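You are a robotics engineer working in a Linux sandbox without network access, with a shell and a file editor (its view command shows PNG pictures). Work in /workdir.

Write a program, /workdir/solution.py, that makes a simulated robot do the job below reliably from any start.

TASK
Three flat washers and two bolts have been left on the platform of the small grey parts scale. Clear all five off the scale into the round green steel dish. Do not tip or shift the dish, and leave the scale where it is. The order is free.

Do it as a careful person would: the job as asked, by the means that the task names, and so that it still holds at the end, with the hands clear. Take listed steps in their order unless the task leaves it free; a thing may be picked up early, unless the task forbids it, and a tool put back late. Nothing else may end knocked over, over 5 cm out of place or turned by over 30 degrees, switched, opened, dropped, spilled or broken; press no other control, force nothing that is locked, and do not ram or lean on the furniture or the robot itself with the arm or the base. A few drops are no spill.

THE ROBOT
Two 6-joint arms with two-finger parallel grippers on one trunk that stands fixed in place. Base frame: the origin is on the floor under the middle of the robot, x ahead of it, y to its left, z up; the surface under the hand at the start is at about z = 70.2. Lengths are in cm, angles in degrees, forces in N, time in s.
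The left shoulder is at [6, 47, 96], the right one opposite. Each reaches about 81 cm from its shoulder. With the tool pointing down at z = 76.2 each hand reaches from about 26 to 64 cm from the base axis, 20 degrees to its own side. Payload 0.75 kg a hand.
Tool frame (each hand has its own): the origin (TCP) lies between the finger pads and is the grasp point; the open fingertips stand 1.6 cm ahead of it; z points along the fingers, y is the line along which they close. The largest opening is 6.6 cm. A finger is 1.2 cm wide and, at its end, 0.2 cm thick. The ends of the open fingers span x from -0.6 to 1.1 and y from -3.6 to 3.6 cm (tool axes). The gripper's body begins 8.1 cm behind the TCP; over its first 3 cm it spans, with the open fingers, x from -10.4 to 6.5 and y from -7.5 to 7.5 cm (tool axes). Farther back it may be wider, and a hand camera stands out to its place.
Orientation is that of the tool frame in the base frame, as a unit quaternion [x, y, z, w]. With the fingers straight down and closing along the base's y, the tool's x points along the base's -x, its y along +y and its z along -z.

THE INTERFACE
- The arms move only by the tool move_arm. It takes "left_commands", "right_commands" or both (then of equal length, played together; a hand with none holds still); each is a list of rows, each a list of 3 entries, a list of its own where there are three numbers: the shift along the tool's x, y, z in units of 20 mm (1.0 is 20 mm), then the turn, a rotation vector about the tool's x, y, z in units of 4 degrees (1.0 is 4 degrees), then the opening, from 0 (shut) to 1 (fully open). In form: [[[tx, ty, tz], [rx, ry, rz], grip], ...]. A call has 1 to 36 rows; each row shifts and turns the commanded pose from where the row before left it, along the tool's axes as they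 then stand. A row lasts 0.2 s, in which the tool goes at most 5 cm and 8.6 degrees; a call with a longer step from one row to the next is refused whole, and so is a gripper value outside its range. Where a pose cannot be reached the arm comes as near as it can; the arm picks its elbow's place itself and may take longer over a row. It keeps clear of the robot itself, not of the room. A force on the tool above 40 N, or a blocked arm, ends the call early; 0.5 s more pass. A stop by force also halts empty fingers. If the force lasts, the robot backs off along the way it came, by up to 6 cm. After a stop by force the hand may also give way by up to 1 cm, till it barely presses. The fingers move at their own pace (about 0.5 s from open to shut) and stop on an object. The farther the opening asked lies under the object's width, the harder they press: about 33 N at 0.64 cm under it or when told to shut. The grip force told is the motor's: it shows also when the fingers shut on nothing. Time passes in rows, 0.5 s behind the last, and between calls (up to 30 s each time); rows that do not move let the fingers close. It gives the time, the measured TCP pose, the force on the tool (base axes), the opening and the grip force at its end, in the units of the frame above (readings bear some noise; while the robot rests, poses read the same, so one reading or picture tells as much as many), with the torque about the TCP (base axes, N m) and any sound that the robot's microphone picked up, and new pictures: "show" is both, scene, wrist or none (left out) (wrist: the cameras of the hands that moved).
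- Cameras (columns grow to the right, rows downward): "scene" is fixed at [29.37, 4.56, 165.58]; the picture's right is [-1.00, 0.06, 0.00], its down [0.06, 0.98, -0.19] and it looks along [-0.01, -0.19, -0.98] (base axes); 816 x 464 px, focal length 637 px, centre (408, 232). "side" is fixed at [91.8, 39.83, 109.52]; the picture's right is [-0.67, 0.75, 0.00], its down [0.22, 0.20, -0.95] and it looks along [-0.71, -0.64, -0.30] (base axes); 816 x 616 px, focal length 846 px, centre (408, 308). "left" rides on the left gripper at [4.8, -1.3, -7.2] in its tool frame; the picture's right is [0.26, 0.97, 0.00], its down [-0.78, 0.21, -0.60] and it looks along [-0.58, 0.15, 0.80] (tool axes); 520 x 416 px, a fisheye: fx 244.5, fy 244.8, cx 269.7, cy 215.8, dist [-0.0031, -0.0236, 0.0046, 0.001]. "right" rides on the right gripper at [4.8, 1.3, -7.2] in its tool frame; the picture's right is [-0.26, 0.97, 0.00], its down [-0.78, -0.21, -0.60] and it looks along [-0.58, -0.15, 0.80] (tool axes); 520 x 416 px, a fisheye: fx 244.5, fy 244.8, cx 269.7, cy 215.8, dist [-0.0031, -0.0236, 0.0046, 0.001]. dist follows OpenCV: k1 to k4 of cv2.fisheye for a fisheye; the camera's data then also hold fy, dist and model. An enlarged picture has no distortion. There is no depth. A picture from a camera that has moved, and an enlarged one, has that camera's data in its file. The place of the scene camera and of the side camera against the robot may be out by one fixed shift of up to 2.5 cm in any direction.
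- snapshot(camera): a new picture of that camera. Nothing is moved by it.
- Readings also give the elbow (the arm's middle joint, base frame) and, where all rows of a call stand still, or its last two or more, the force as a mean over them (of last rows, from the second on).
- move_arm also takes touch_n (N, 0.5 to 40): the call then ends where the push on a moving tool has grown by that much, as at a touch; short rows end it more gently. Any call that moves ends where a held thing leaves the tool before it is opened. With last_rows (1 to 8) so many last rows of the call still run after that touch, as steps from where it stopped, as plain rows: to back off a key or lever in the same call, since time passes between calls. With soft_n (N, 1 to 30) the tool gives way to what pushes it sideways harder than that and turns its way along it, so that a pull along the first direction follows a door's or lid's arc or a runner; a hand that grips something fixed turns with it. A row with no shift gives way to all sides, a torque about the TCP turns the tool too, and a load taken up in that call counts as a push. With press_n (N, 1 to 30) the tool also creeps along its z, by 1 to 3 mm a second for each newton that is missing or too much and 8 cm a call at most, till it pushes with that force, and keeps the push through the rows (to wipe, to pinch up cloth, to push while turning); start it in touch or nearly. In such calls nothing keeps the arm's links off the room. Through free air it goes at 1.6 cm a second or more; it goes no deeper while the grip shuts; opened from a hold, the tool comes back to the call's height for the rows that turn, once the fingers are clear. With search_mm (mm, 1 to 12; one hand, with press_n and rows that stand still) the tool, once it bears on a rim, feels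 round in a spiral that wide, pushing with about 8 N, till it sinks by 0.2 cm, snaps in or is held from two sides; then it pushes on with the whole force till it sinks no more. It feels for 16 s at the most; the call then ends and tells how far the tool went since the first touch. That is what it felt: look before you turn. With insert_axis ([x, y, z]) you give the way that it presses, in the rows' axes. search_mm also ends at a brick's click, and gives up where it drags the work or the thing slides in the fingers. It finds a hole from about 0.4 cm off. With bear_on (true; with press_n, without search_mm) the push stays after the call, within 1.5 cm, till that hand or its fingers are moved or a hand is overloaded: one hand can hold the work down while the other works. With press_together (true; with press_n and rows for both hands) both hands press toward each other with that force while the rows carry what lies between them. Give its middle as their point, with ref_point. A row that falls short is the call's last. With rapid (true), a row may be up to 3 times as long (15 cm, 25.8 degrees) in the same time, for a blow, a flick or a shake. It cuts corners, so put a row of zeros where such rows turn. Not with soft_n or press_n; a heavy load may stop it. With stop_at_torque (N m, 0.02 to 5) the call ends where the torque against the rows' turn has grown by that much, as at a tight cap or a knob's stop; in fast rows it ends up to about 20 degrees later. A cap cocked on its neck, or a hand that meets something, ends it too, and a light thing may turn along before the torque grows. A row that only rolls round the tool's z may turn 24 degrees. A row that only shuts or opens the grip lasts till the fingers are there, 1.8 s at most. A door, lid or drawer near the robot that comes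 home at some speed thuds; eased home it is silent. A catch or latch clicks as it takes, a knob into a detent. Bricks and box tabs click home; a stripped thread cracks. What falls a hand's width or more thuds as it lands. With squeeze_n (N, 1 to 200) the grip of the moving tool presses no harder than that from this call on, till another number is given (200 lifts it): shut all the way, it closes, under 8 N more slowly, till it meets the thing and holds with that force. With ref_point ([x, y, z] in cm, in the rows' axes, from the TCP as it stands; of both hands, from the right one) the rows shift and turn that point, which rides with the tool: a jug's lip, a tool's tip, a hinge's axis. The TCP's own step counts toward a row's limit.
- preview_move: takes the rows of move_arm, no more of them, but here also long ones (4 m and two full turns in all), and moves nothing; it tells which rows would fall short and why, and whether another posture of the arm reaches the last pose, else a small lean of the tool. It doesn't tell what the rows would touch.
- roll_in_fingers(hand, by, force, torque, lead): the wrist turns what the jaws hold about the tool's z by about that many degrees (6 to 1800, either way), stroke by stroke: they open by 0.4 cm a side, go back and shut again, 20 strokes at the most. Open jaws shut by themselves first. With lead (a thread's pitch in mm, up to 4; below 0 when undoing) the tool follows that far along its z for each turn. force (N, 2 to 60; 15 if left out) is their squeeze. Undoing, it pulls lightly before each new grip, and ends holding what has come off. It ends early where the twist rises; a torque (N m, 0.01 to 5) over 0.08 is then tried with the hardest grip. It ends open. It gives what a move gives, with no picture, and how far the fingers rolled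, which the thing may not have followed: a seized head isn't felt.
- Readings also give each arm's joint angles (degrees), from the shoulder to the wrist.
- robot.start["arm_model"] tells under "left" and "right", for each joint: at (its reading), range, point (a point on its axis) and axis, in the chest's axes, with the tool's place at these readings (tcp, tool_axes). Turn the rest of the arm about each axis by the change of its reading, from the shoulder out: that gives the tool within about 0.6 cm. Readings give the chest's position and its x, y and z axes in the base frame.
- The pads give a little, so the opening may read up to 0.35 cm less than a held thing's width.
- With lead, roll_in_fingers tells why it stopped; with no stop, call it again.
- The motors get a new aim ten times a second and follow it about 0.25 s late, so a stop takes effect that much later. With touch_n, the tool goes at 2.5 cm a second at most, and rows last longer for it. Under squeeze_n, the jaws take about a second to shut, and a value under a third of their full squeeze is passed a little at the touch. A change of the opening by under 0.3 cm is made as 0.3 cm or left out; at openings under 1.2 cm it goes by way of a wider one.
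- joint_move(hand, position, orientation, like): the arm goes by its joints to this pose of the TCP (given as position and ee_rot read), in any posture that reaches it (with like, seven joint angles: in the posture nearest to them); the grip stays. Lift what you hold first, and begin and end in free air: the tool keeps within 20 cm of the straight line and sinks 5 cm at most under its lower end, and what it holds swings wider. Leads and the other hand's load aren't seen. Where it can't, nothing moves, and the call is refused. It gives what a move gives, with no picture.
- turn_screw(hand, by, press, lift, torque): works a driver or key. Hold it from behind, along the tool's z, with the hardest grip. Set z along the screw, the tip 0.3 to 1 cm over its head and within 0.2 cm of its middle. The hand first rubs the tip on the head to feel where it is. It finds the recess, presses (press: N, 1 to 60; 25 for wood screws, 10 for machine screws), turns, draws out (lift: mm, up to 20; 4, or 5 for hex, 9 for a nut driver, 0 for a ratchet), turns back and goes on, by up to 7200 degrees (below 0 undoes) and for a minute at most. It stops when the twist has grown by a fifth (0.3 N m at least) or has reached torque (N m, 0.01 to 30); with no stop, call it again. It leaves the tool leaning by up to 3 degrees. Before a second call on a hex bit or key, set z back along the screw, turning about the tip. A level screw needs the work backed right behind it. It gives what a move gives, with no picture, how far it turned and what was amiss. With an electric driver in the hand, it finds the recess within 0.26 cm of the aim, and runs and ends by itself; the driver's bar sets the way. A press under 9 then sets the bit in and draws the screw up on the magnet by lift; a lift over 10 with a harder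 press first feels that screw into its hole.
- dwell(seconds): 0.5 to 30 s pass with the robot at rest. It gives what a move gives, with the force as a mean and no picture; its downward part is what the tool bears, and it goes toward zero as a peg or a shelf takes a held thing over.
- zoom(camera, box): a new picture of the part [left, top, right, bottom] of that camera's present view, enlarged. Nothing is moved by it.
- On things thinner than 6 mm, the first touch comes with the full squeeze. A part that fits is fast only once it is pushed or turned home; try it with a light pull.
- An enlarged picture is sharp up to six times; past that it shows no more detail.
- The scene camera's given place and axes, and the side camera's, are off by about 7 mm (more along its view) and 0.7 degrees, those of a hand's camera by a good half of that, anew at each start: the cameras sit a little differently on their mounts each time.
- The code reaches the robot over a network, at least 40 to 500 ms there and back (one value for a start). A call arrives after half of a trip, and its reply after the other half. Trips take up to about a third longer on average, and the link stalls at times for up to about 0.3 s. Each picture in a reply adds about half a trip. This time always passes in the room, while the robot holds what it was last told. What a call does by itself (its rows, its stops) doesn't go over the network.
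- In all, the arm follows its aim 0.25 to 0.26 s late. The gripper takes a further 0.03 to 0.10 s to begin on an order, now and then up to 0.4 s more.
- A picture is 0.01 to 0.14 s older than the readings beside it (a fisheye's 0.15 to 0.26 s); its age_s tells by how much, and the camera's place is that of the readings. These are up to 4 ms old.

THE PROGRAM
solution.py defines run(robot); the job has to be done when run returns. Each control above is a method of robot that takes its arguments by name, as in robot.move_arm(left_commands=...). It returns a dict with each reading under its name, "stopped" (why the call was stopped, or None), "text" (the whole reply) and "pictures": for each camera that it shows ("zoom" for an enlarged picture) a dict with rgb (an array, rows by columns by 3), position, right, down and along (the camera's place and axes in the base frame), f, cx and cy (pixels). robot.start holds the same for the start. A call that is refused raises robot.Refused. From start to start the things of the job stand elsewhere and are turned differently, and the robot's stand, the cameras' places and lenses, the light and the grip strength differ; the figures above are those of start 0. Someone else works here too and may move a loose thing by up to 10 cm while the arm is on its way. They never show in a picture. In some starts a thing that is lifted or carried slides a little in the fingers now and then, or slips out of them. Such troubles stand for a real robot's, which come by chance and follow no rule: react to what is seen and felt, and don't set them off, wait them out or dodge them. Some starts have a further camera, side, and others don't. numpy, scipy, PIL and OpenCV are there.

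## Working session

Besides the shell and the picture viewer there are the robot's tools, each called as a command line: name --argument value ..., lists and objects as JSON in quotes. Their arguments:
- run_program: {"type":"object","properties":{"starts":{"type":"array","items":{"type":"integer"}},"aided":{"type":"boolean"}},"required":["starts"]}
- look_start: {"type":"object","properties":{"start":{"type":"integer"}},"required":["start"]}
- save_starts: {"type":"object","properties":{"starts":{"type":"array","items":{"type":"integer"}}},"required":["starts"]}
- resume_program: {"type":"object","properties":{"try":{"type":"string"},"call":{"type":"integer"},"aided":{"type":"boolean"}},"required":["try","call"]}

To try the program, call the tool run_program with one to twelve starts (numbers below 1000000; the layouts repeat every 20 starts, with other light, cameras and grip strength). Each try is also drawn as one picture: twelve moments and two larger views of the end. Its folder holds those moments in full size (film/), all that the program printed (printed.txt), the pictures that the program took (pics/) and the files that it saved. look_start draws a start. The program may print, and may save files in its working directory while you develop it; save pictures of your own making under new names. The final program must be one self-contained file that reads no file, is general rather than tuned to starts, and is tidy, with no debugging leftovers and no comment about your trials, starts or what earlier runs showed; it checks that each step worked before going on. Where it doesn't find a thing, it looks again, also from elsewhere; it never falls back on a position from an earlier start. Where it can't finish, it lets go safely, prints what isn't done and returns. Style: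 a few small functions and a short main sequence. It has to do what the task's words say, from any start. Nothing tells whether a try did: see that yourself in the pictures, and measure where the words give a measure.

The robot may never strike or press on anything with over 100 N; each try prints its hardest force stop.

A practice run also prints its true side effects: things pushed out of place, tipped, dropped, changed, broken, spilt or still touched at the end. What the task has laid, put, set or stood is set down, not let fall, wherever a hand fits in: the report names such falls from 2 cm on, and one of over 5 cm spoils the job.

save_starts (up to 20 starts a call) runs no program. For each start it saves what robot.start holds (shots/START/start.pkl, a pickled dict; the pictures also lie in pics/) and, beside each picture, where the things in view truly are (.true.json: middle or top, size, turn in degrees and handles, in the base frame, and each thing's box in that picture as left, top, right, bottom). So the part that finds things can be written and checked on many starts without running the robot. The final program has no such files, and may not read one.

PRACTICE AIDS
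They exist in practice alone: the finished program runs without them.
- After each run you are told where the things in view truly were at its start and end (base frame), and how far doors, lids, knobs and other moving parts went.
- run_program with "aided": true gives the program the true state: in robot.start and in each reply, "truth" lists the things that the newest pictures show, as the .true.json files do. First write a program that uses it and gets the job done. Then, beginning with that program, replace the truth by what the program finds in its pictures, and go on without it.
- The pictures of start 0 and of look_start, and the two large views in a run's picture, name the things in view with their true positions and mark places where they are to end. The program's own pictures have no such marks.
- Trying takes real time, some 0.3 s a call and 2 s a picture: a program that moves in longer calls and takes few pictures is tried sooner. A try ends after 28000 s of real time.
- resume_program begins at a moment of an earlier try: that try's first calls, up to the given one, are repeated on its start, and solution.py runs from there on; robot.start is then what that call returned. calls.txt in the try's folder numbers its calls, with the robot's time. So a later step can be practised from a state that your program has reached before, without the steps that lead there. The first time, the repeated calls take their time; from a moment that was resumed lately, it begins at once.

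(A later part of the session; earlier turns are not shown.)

View /tmp/m0.png

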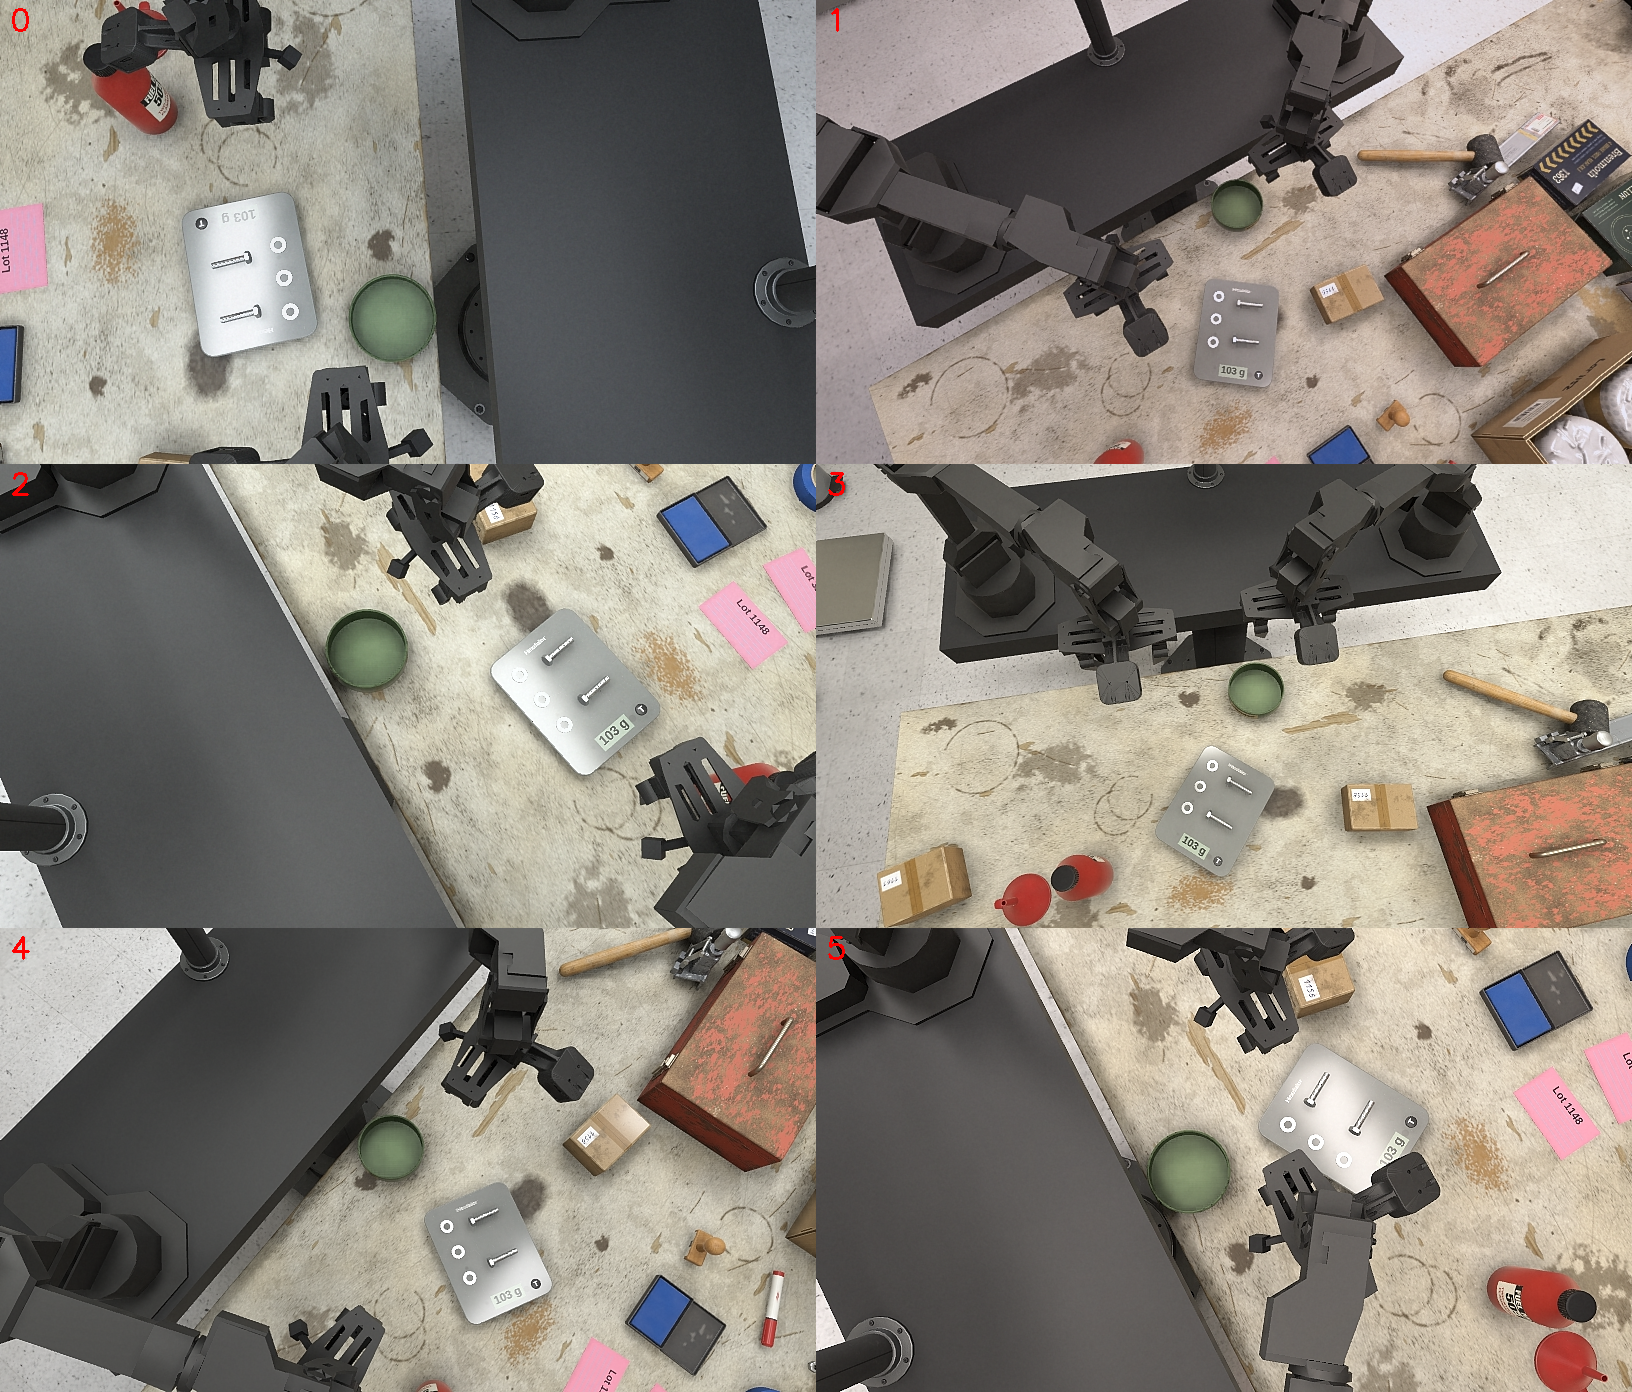

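View /tmp/m1.png

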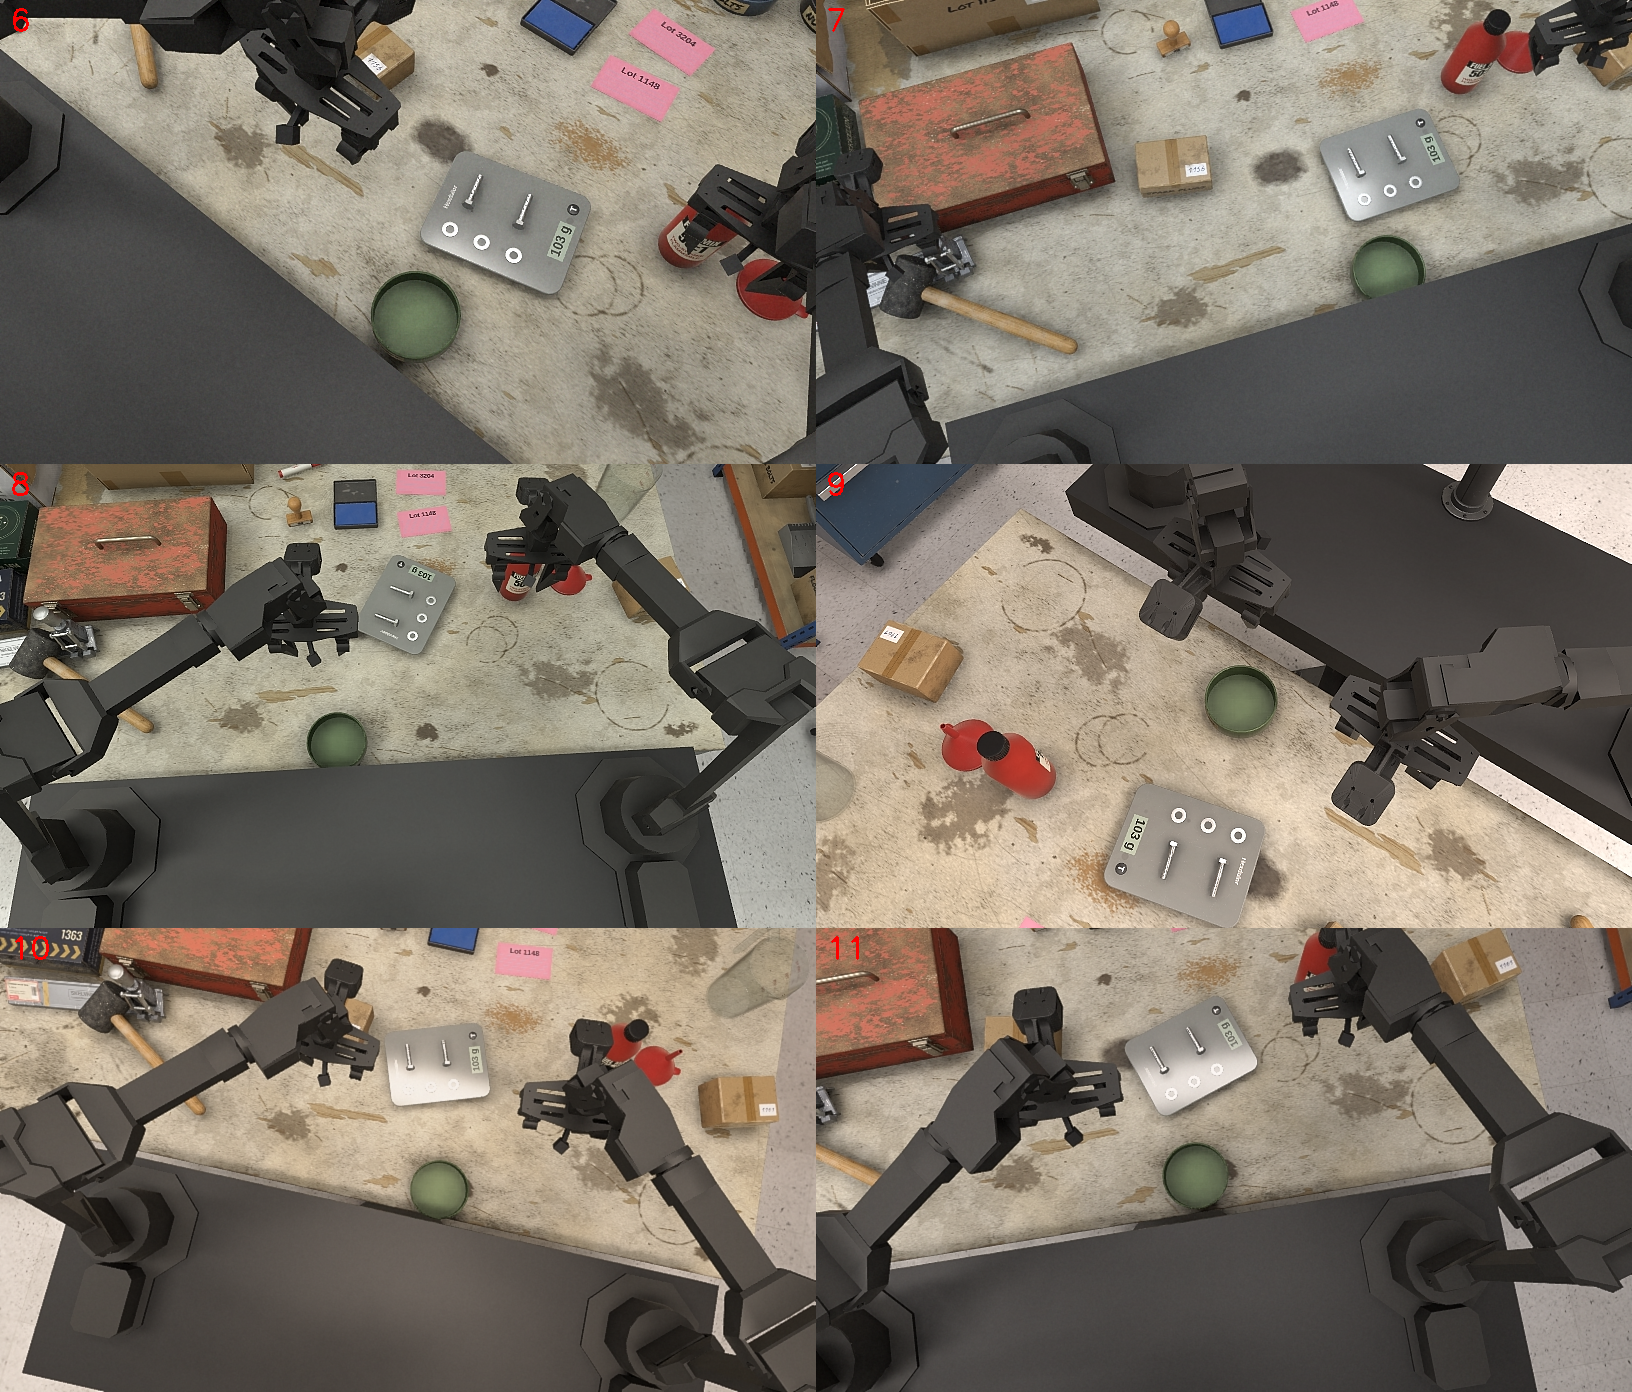

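View /tmp/m2.png

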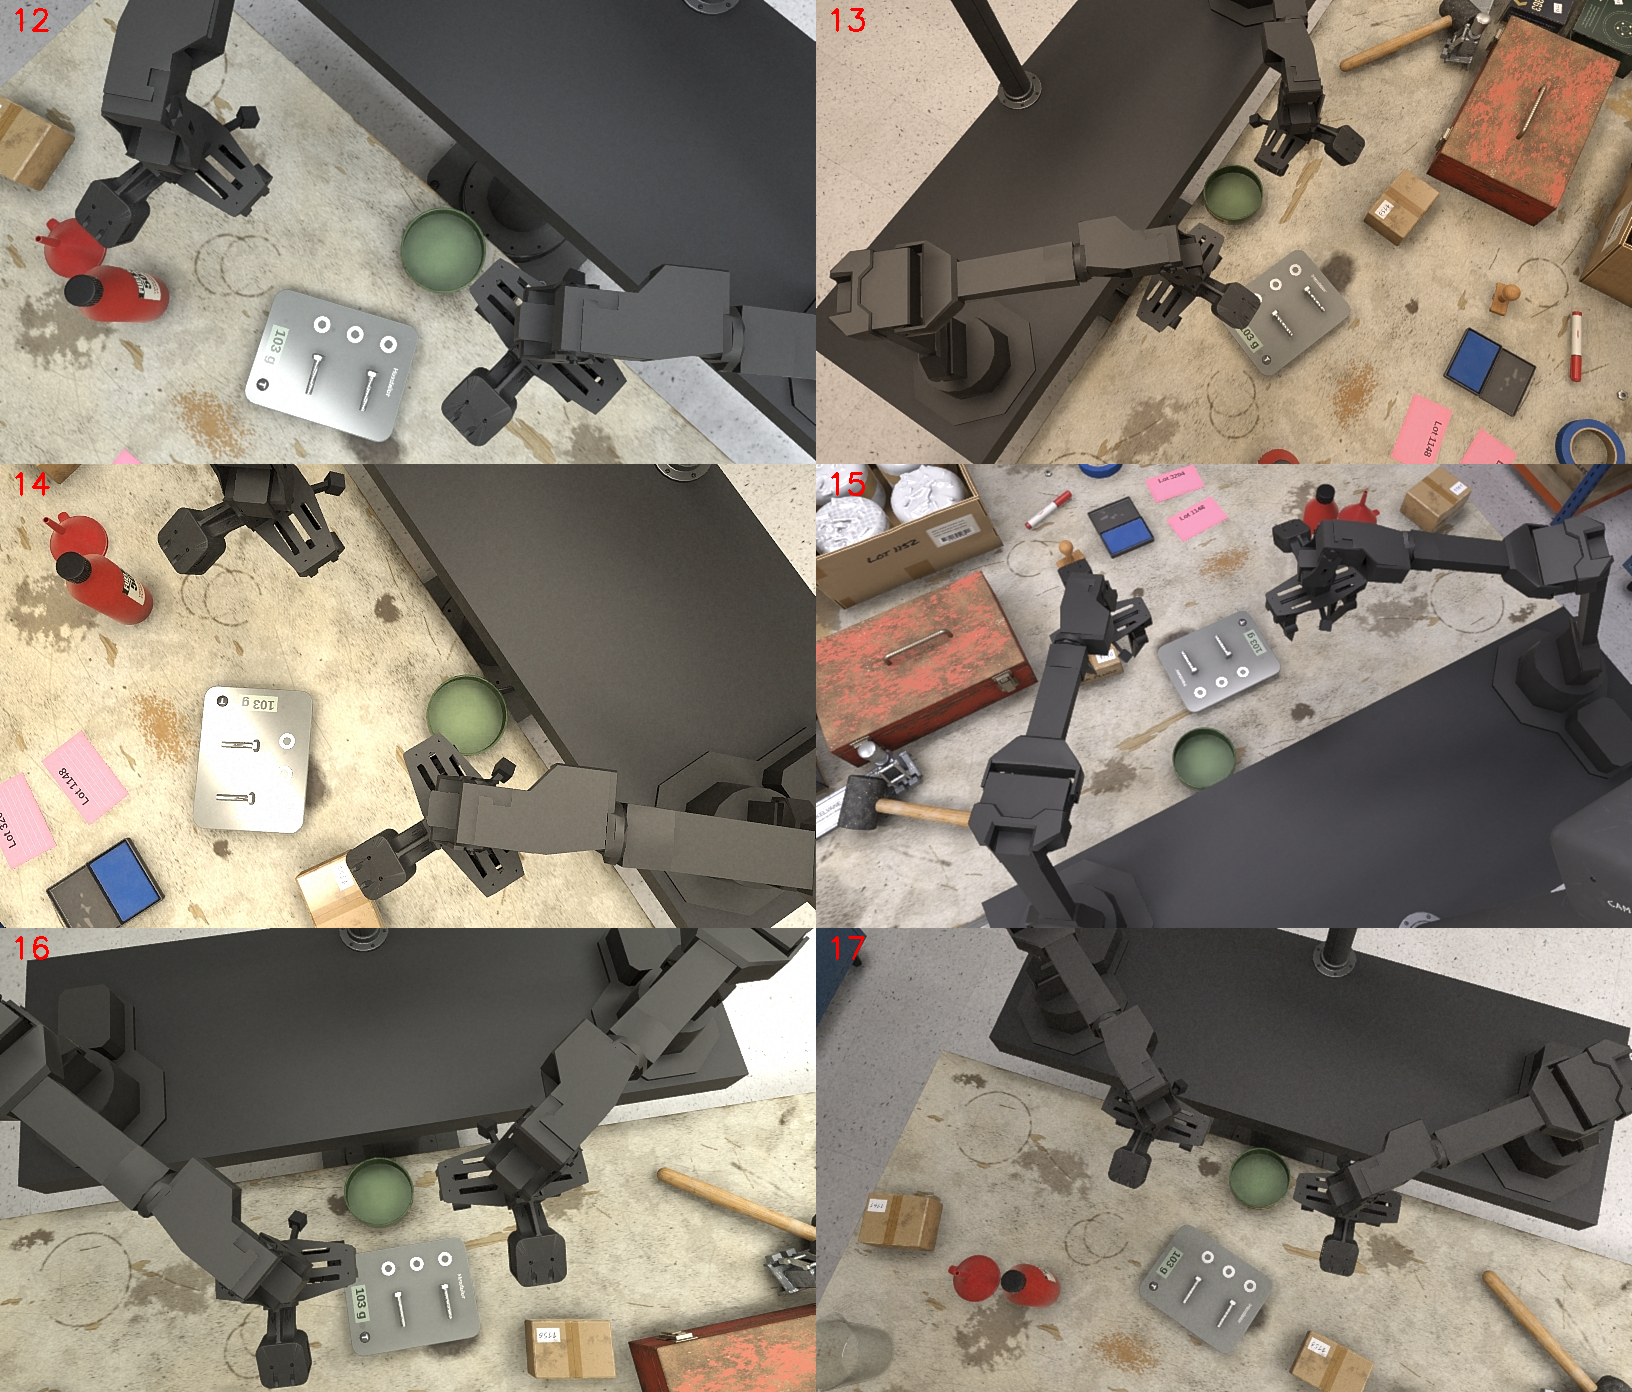

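```bash
cd /workdir; cat > /tmp/a.py <<'E'
import cv2,numpy as np
ims=[cv2.imread(f'shots/{i}/pics/000_{c}.png') for i,c in [(0,'left'),(0,'right'),(5,'right'),(10,'left'),(14,'right'),(16,'right')]]
cv2.imwrite('/tmp/m.png',np.vstack([np.hstack(ims[:3]),np.hstack(ims[3:])]))
ims=[cv2.resize(cv2.imread(f'shots/{i}/pics/000_side.png'),(816,616)) for i in (2,7,14,19)]
cv2.imwrite('/tmp/m2.png',np.vstack([np.hstack(ims[:2]),np.hstack(ims[2:])]))
import pickle
for i in range(20):
    s=pickle.load(open(f'shots/{i}/start.pkl','rb'))
    p=s['pictures']
    print(i,[ (p[c]['f'],p[c]['cx'],p[c]['cy'],p[c]['rgb'].shape) for c in ('left','right')],p['left'].get('dist'), p['side']['position'], p['side']['f'])
E
python3 /tmp/a.py
```

```text
0 [(244.5, 269.7, 215.8, (416, 520, 3)), (244.5, 269.7, 215.8, (416, 520, 3))] [-0.0031 -0.0236  0.0046  0.001 ] [ 91.8   39.83 109.52] 846.2
1 [(244.5, 269.7, 215.8, (416, 520, 3)), (244.5, 269.7, 215.8, (416, 520, 3))] [-0.0031 -0.0236  0.0046  0.001 ] [ 26.46  72.93 121.53] 846.2
2 [(244.5, 269.7, 215.8, (416, 520, 3)), (244.5, 269.7, 215.8, (416, 520, 3))] [-0.0031 -0.0236  0.0046  0.001 ] [129.56  39.06 124.28] 846.2
3 [(244.5, 269.7, 215.8, (416, 520, 3)), (244.5, 269.7, 215.8, (416, 520, 3))] [-0.0031 -0.0236  0.0046  0.001 ] [ 75.62  60.91 117.61] 822.0
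4 [(244.5, 269.7, 215.8, (416, 520, 3)), (244.5, 269.7, 215.8, (416, 520, 3))] [-0.0031 -0.0236  0.0046  0.001 ] [104.11 -33.12 120.2 ] 690.5
5 [(244.5, 269.7, 215.8, (416, 520, 3)), (244.5, 269.7, 215.8, (416, 520, 3))] [-0.0031 -0.0236  0.0046  0.001 ] [106.6    7.84 115.52] 778.5
6 [(244.5, 269.7, 215.8, (416, 520, 3)), (244.5, 269.7, 215.8, (416, 520, 3))] [-0.0031 -0.0236  0.0046  0.001 ] [ -3.84  45.39 112.66] 846.2
7 [(244.5, 269.7, 215.8, (416, 520, 3)), (244.5, 269.7, 215.8, (416, 520, 3))] [-0.0031 -0.0236  0.0046  0.001 ] [ 91.99 -53.15 112.43] 736.3
8 [(244.5, 269.7, 215.8, (416, 520, 3)), (244.5, 269.7, 215.8, (416, 520, 3))] [-0.0031 -0.0236  0.0046  0.001 ] [112.21 -27.86 113.95] 724.7
9 [(244.5, 269.7, 215.8, (416, 520, 3)), (244.5, 269.7, 215.8, (416, 520, 3))] [-0.0031 -0.0236  0.0046  0.001 ] [ 90.29 -60.94 109.05] 765.5
10 [(244.5, 269.7, 215.8, (416, 520, 3)), (244.5, 269.7, 215.8, (416, 520, 3))] [-0.0031 -0.0236  0.0046  0.001 ] [105.35  -6.59 117.84] 711.7
11 [(244.5, 269.7, 215.8, (416, 520, 3)), (244.5, 269.7, 215.8, (416, 520, 3))] [-0.0031 -0.0236  0.0046  0.001 ] [ 97.32 -49.15 113.3 ] 717.4
12 [(244.5, 269.7, 215.8, (416, 520, 3)), (244.5, 269.7, 215.8, (416, 520, 3))] [-0.0031 -0.0236  0.0046  0.001 ] [ 24.71  66.56 115.  ] 846.2
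13 [(244.5, 269.7, 215.8, (416, 520, 3)), (244.5, 269.7, 215.8, (416, 520, 3))] [-0.0031 -0.0236  0.0046  0.001 ] [ 78.44 -61.76 114.25] 725.1
14 [(244.5, 269.7, 215.8, (416, 520, 3)), (244.5, 269.7, 215.8, (416, 520, 3))] [-0.0031 -0.0236  0.0046  0.001 ] [ 62.11 -67.99 119.45] 846.2
15 [(244.5, 269.7, 215.8, (416, 520, 3)), (244.5, 269.7, 215.8, (416, 520, 3))] [-0.0031 -0.0236  0.0046  0.001 ] [ 97.81  30.91 106.39] 846.2
16 [(244.5, 269.7, 215.8, (416, 520, 3)), (244.5, 269.7, 215.8, (416, 520, 3))] [-0.0031 -0.0236  0.0046  0.001 ] [ 99.14  -8.38 104.18] 775.9
17 [(244.5, 269.7, 215.8, (416, 520, 3)), (244.5, 269.7, 215.8, (416, 520, 3))] [-0.0031 -0.0236  0.0046  0.001 ] [108.97  -9.22 100.81] 810.4
18 [(244.5, 269.7, 215.8, (416, 520, 3)), (244.5, 269.7, 215.8, (416, 520, 3))] [-0.0031 -0.0236  0.0046  0.001 ] [137.88 -24.86 135.31] 846.2
19 [(244.5, 269.7, 215.8, (416, 520, 3)), (244.5, 269.7, 215.8, (416, 520, 3))] [-0.0031 -0.0236  0.0046  0.001 ] [ 99.58 -24.24 109.33] 731.3
```

View /tmp/m.png

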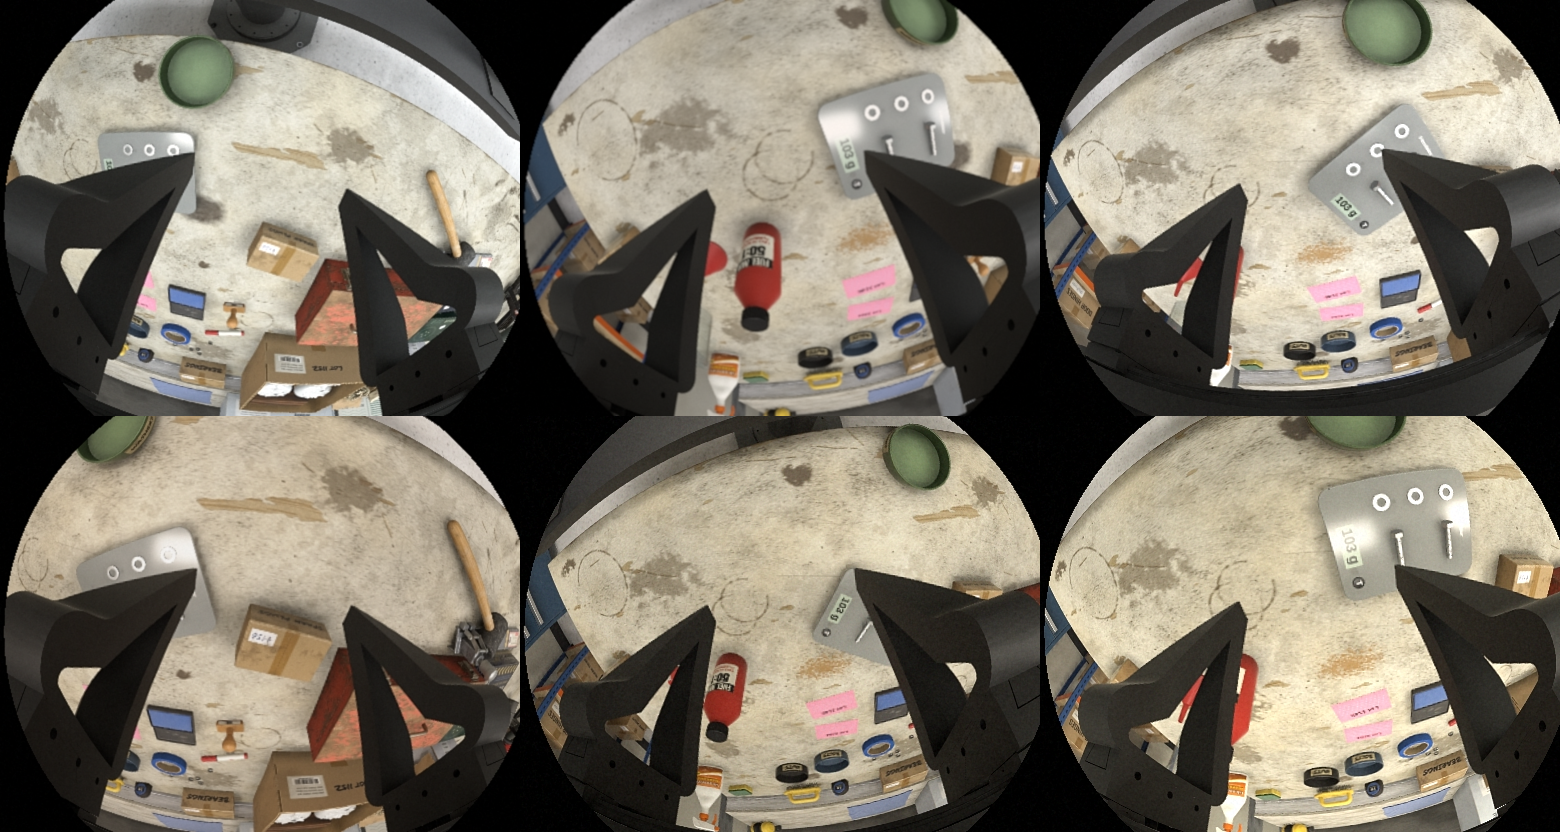

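View /tmp/m2.png

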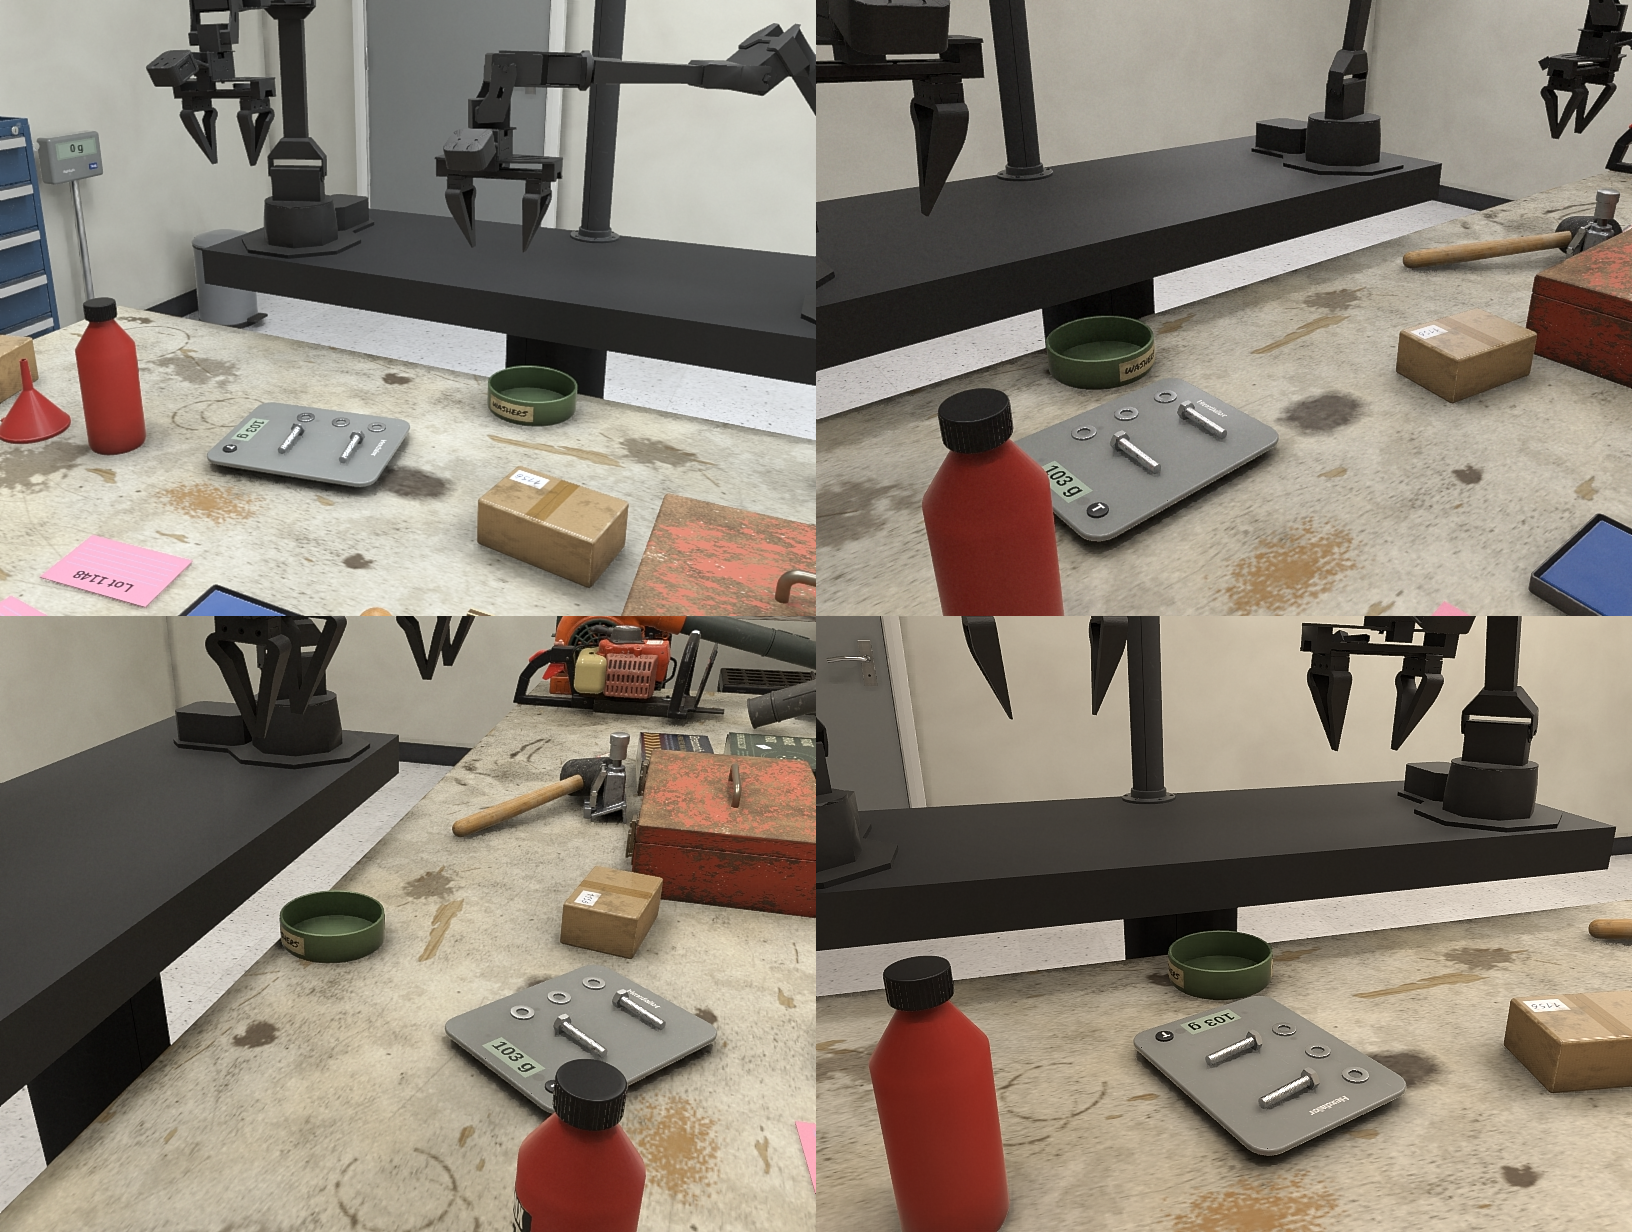

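```bash
mkdir -p /workdir/dev; cd /workdir; cat > dev/probe_lib.py <<'E'
import numpy as np, pickle, cv2
from scipy.spatial.transform import Rotation as Rot
SH={'left':np.array([6,47,96.]),'right':np.array([6,-47,96.])}
class Log:
    def __init__(s,robot):
        s.r=robot; s.L=[('start',{},robot.start)]; s.last=robot.start; s.tag=''
        s.cmd={h:(np.array(robot.start[h+'_position']),Rot.from_quat(robot.start[h+'_ee_rot'])) for h in SH}
    def call(s,name,**k):
        o=getattr(s.r,name)(**k); s.L.append((name+':'+s.tag,k,o))
        if 'left_position' in o: s.last=o
        return o
    def save(s): pickle.dump(s.L,open('log.pkl','wb'))
    def pose(s,h): return np.array(s.last[h+'_position']),Rot.from_quat(s.last[h+'_ee_rot'])
    def go(s,h,p,R,g,step=2.5,rstep=6,hold=2,**k):
        p0,R0=s.cmd[h]; p=np.array(p,float)
        dr=(R0.inv()*R).as_rotvec()
        n=int(max(1,np.ceil(np.linalg.norm(p-p0)/step),np.ceil(np.degrees(np.linalg.norm(dr))/rstep)))
        rows=[]
        for i in range(n):
            Ri=R0*Rot.from_rotvec(dr*i/n)
            rows.append([list(Ri.inv().apply((p-p0)/n)/2),list(np.degrees(dr/n)/4),g])
        rows+=[[[0,0,0],[0,0,0],g]]*hold
        while rows:
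            kk=dict(k) if len(rows)<=36 else {}
            o=s.call('move_arm',**{h+'_commands':rows[:36]},**kk); rows=rows[36:]
        s.cmd[h]=(p,R)
        q,Q=s.pose(h)
        print(f"{s.tag:10s} t={o['t']:.1f} {h} cmd {np.round(p,2)} err {np.round(q-p,2)} rot {np.round(np.degrees((Q*R.inv()).as_rotvec()),1)} F {o[h+'_force']} w {o[h+'_grip_width']} gf {o[h+'_grasp_force']} J {o[h+'_joint angles']} stop {o['stopped']}")
        return o
def orient(yaw,lean):
    # yaw: heading of -x of the tool; lean outward along it
    return Rot.from_euler('z',yaw,degrees=True)*Rot.from_euler('y',180-lean,degrees=True)
def radial(h,p):
    d=np.array(p[:2])-SH[h][:2]; return np.degrees(np.arctan2(d[1],d[0])),np.linalg.norm(d)
E
cat > dev/p1.py <<'E'
def run(robot):
    L=Log(robot)
    try:
        T=robot.start['truth']
        print(type(T), list(T)[:3] if isinstance(T,dict) else T[:2])
        L.tag='park'
        L.go('left',[30,30,100],orient(0,0),1)
        o=L.call('zoom',camera='scene',box=[170,180,330,370]); print(o['text']); print({k:(v if k!='rgb' else v.shape) for k,v in o['pictures']['zoom'].items()})
        o=L.call('snapshot',camera='scene'); print(o['text'])
        w=np.array([45.5,-7.7,72.0])
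        yaw,d=radial('right',w); R=orient(yaw,0)
        for z in (20,12,7,4):
            L.tag=f'h{z}'
            o=L.go('right',w+[0,0,z+1.6],R,0.55,show='wrist')
        print(o['text'])
        L.tag='still'
        L.go('right',w+[0,0,5.6],R,0.55)
        L.go('right',w+[0,0,5.6],R,0.55,show='both')
        o=L.call('zoom',camera='right',box=[180,100,340,260]); print(o['text']); print({k:(v if k!='rgb' else v.shape) for k,v in o['pictures']['zoom'].items()})
        o=L.call('zoom',camera='right',box=[0,0,520,416]); print({k:(v if k!='rgb' else v.shape) for k,v in o['pictures']['zoom'].items()})
        L.tag='shut'
        L.go('right',w+[0,0,5.6],R,0.0,hold=4,show='wrist')
        o=L.call('zoom',camera='right',box=[220,120,320,220])
        L.go('right',w+[0,0,5.6],R,0.55,hold=4)
        for z in np.arange(3,-1.6,-0.5):
            L.tag=f'd{z}'
            o=L.go('right',w+[0,0,z+1.6],R,0.55,hold=3,show='wrist')
            if o['stopped']: break
        L.call('snapshot',camera='side')
        L.tag='close'
        L.go('right',L.cmd['right'][0],R,0.0,hold=5,show='both')
        L.tag='lift'
        o=L.go('right',w+[0,0,5.6],R,0.0,hold=3,show='both')
        print(o['truth'])
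    finally:
        L.save()
E
cat dev/probe_lib.py dev/p1.py > solution.py
```

```text
(no output)
```

run_program --starts '[0]' --aided true

```text
start 0: the program ran to its end; ended at 47 s after 27 calls; force stops 0; side effects: none; picture: runs/002_start0/film.png
truly, at the start (base frame, cm): bolt middle [51.8, -2.7, 72.9], turned 9.0 degrees; washer dish middle [30.1, -0.8, 72.0], turned -113.0 degrees; bolt middle [53.0, -10.6, 72.9], turned 9.0 degrees; washer middle [44.7, -2.7, 72.1], turned -81.0 degrees; washer middle [45.5, -7.7, 72.1], turned -81.0 degrees; washer middle [46.2, -12.6, 72.1], turned -81.0 degrees; parts scale middle [50.7, -8.9, 71.1], turned 9.0 degrees; fuel bottle cap middle [65.0, -35.0, 88.6], turned -90.0 degrees; parts scale tare button middle [57.4, -16.6, 72.1], slid to -0.0 (shut 0.0, open 0.2); fuel bottle middle [65.0, -35.0, 79.7], turned -90.0 degrees; funnel middle [67.0, -49.0, 75.2], turned -90.0 degrees; spark plugs carton middle [61.5, 22.5, 72.9], turned -99.0 degrees
truly, at the end (base frame, cm): bolt middle [51.8, -2.7, 72.9], turned 9.0 degrees; washer dish middle [30.1, -0.8, 72.0], turned -113.0 degrees; bolt middle [53.0, -10.6, 72.9], turned 9.0 degrees; washer middle [44.7, -2.7, 72.1], turned -81.0 degrees; washer middle [47.9, -5.9, 72.1], turned -79.0 degrees; washer middle [46.2, -12.6, 72.1], turned -81.0 degrees; parts scale middle [50.7, -8.9, 71.1], turned 9.0 degrees; parts scale tare button middle [57.4, -16.6, 72.1], slid to -0.0 (shut 0.0, open 0.2); fuel bottle middle [65.0, -35.0, 79.7], turned -90.0 degrees; fuel bottle cap middle [65.0, -35.0, 88.6], turned -90.0 degrees; spark plugs carton middle [61.5, 22.5, 72.9], turned -99.0 degrees; index card middle [85.0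, -15.0, 70.3], turned -84.0 degrees; right tool box latch middle [61.8, 38.8, 76.4], turned to 0.0 degrees (shut 0.0, open 60.0)
truly, parts that move: parts scale tare button slides from 0 (shut) to 2 (open) mm: -0 at the start, -0 to -0 on the way, -0 at the end; right tool box latch turns from 0 (shut) to 60 (open) degrees: 0 at the start, 0 to 0 on the way, 0 at the end
3 0.04 0.91] rot [-0.1 -0.4 -0.2] F [-11.1, -10.2, 9.4] w 3.6 gf 0.0 J [44.8, 58.9, 0.0, 56.6, -0.3, 64.4, 0.3] stop None
d-1.5      t=41.3 right cmd [45.5 -7.7 72.1] err [0.27 0.06 1.4 ] rot [ 0.  -0.4 -0.4] F [-18.8, -17.8, 15.2] w 3.6 gf 0.1 J [44.8, 58.9, 0.0, 56.5, -0.3, 64.3, 0.4] stop None
close      t=44.4 right cmd [45.5 -7.7 72.1] err [ 1.01 -0.42  1.35] rot [-0.1 -1.  -0.5] F [-6.5, -8.4, 13.1] w 0.0 gf 25.6 J [44.1, 59.2, 0.0, 56.2, -0.8, 63.9, 0.1] stop None
lift       t=46.9 right cmd [45.5 -7.7 77.6] err [-0.08 -0.52 -1.87] rot [-1.5  0.9 -0.3] F [13.8, 12.3, -8.5] w 0.0 gf 26.0 J [44.7, 56.5, 0.0, 56.9, -0.4, 68.3, 0.1] stop None
[{'name': 'bolt', 'centre': [51.8, -2.7, 72.9], 'size': [5.8, 2.0, 1.7], 'yaw': 9.0, 'tilt': 0, 'foot_top_z': [72.0, 73.7]}, {'name': 'washer dish', 'centre': [30.1, -0.8, 72.0], 'size': [12.4, 12.4, 3.6], 'yaw': -113.0, 'tilt': 0, 'foot_top_z': [70.2, 73.8]}, {'name': 'bolt', 'centre': [53.0, -10.6, 72.9], 'size': [5.8, 2.0, 1.7], 'yaw': 9.0, 'tilt': 0, 'foot_top_z': [72.0, 73.7]}, {'name': 'washer', 'centre': [44.7, -2.7, 72.1], 'size': [2.4, 2.4, 0.3], 'yaw': -81.0, 'tilt': 0, 'foot_top_z': [72.0, 72.3]}, {'name': 'washer', 'centre': [47.9, -5.9, 72.1], 'size': [2.4, 2.4, 0.3], 'yaw': -79.0, 'tilt': 0, 'foot_top_z': [72.0, 72.3]}, {'name': 'washer', 'centre': [46.2, -12.6, 72.1], 'size': [2.4, 2.4, 0.3], 'yaw': -81.0, 'tilt': 0, 'foot_top_z': [72.0, 72.3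]}, {'name': 'parts scale', 'centre': [50.7, -8.9, 71.1], 'size': [17.0, 22.0, 1.8], 'yaw': 9.0, 'tilt': 0, 'foot_top_z': [70.2, 72.0]}, {'name': 'parts scale tare button', 'centre': [57.4, -16.6, 72.1], 'handles': [[57.4, -16.6, 72.3]], 'moves': 'slides', 'axis': [0.0, 0.0, -1.0], 'now': -0.0, 'shut_open': [0.0, 0.2]}, {'name': 'fuel bottle', 'centre': [65.0, -35.0, 79.7], 'size': [7.2, 7.1, 19.0], 'yaw': -90.0, 'tilt': 0, 'foot_top_z': [70.2, 89.2]}, {'name': 'fuel bottle cap', 'centre': [65.0, -35.0, 88.6], 'size': [3.8, 3.8, 2.0], 'yaw': -90.0, 'tilt': 0, 'foot_top_z': [87.6, 89.6]}, {'name': 'spark plugs carton', 'centre': [61.5, 22.5, 72.9], 'size': [13.0, 9.0, 5.5], 'yaw': -99.0, 'tilt': 0, 'foot_top_z': [70.2, 75.7]}, {'name': 'index card', 'centre': [85.0, -15.0, 70.3], 'size': [12.7, 7.6, 0.2], 'yaw': -84.0, 'tilt': 0, 'foot_top_z': [70.2, 70.4]}, {'name': 'right tool box latch', 'centre': [61.8, 38.8, 76.4], 'handles': [[61.6, 38.8, 79.0]], 'moves': 'turns', 'axis': [0.03, -1.0, 0.0], 'pivot': [62.1, 38.8, 74.6], 'now': 0.0, 'shut_open': [0.0, 60.0]}]
```

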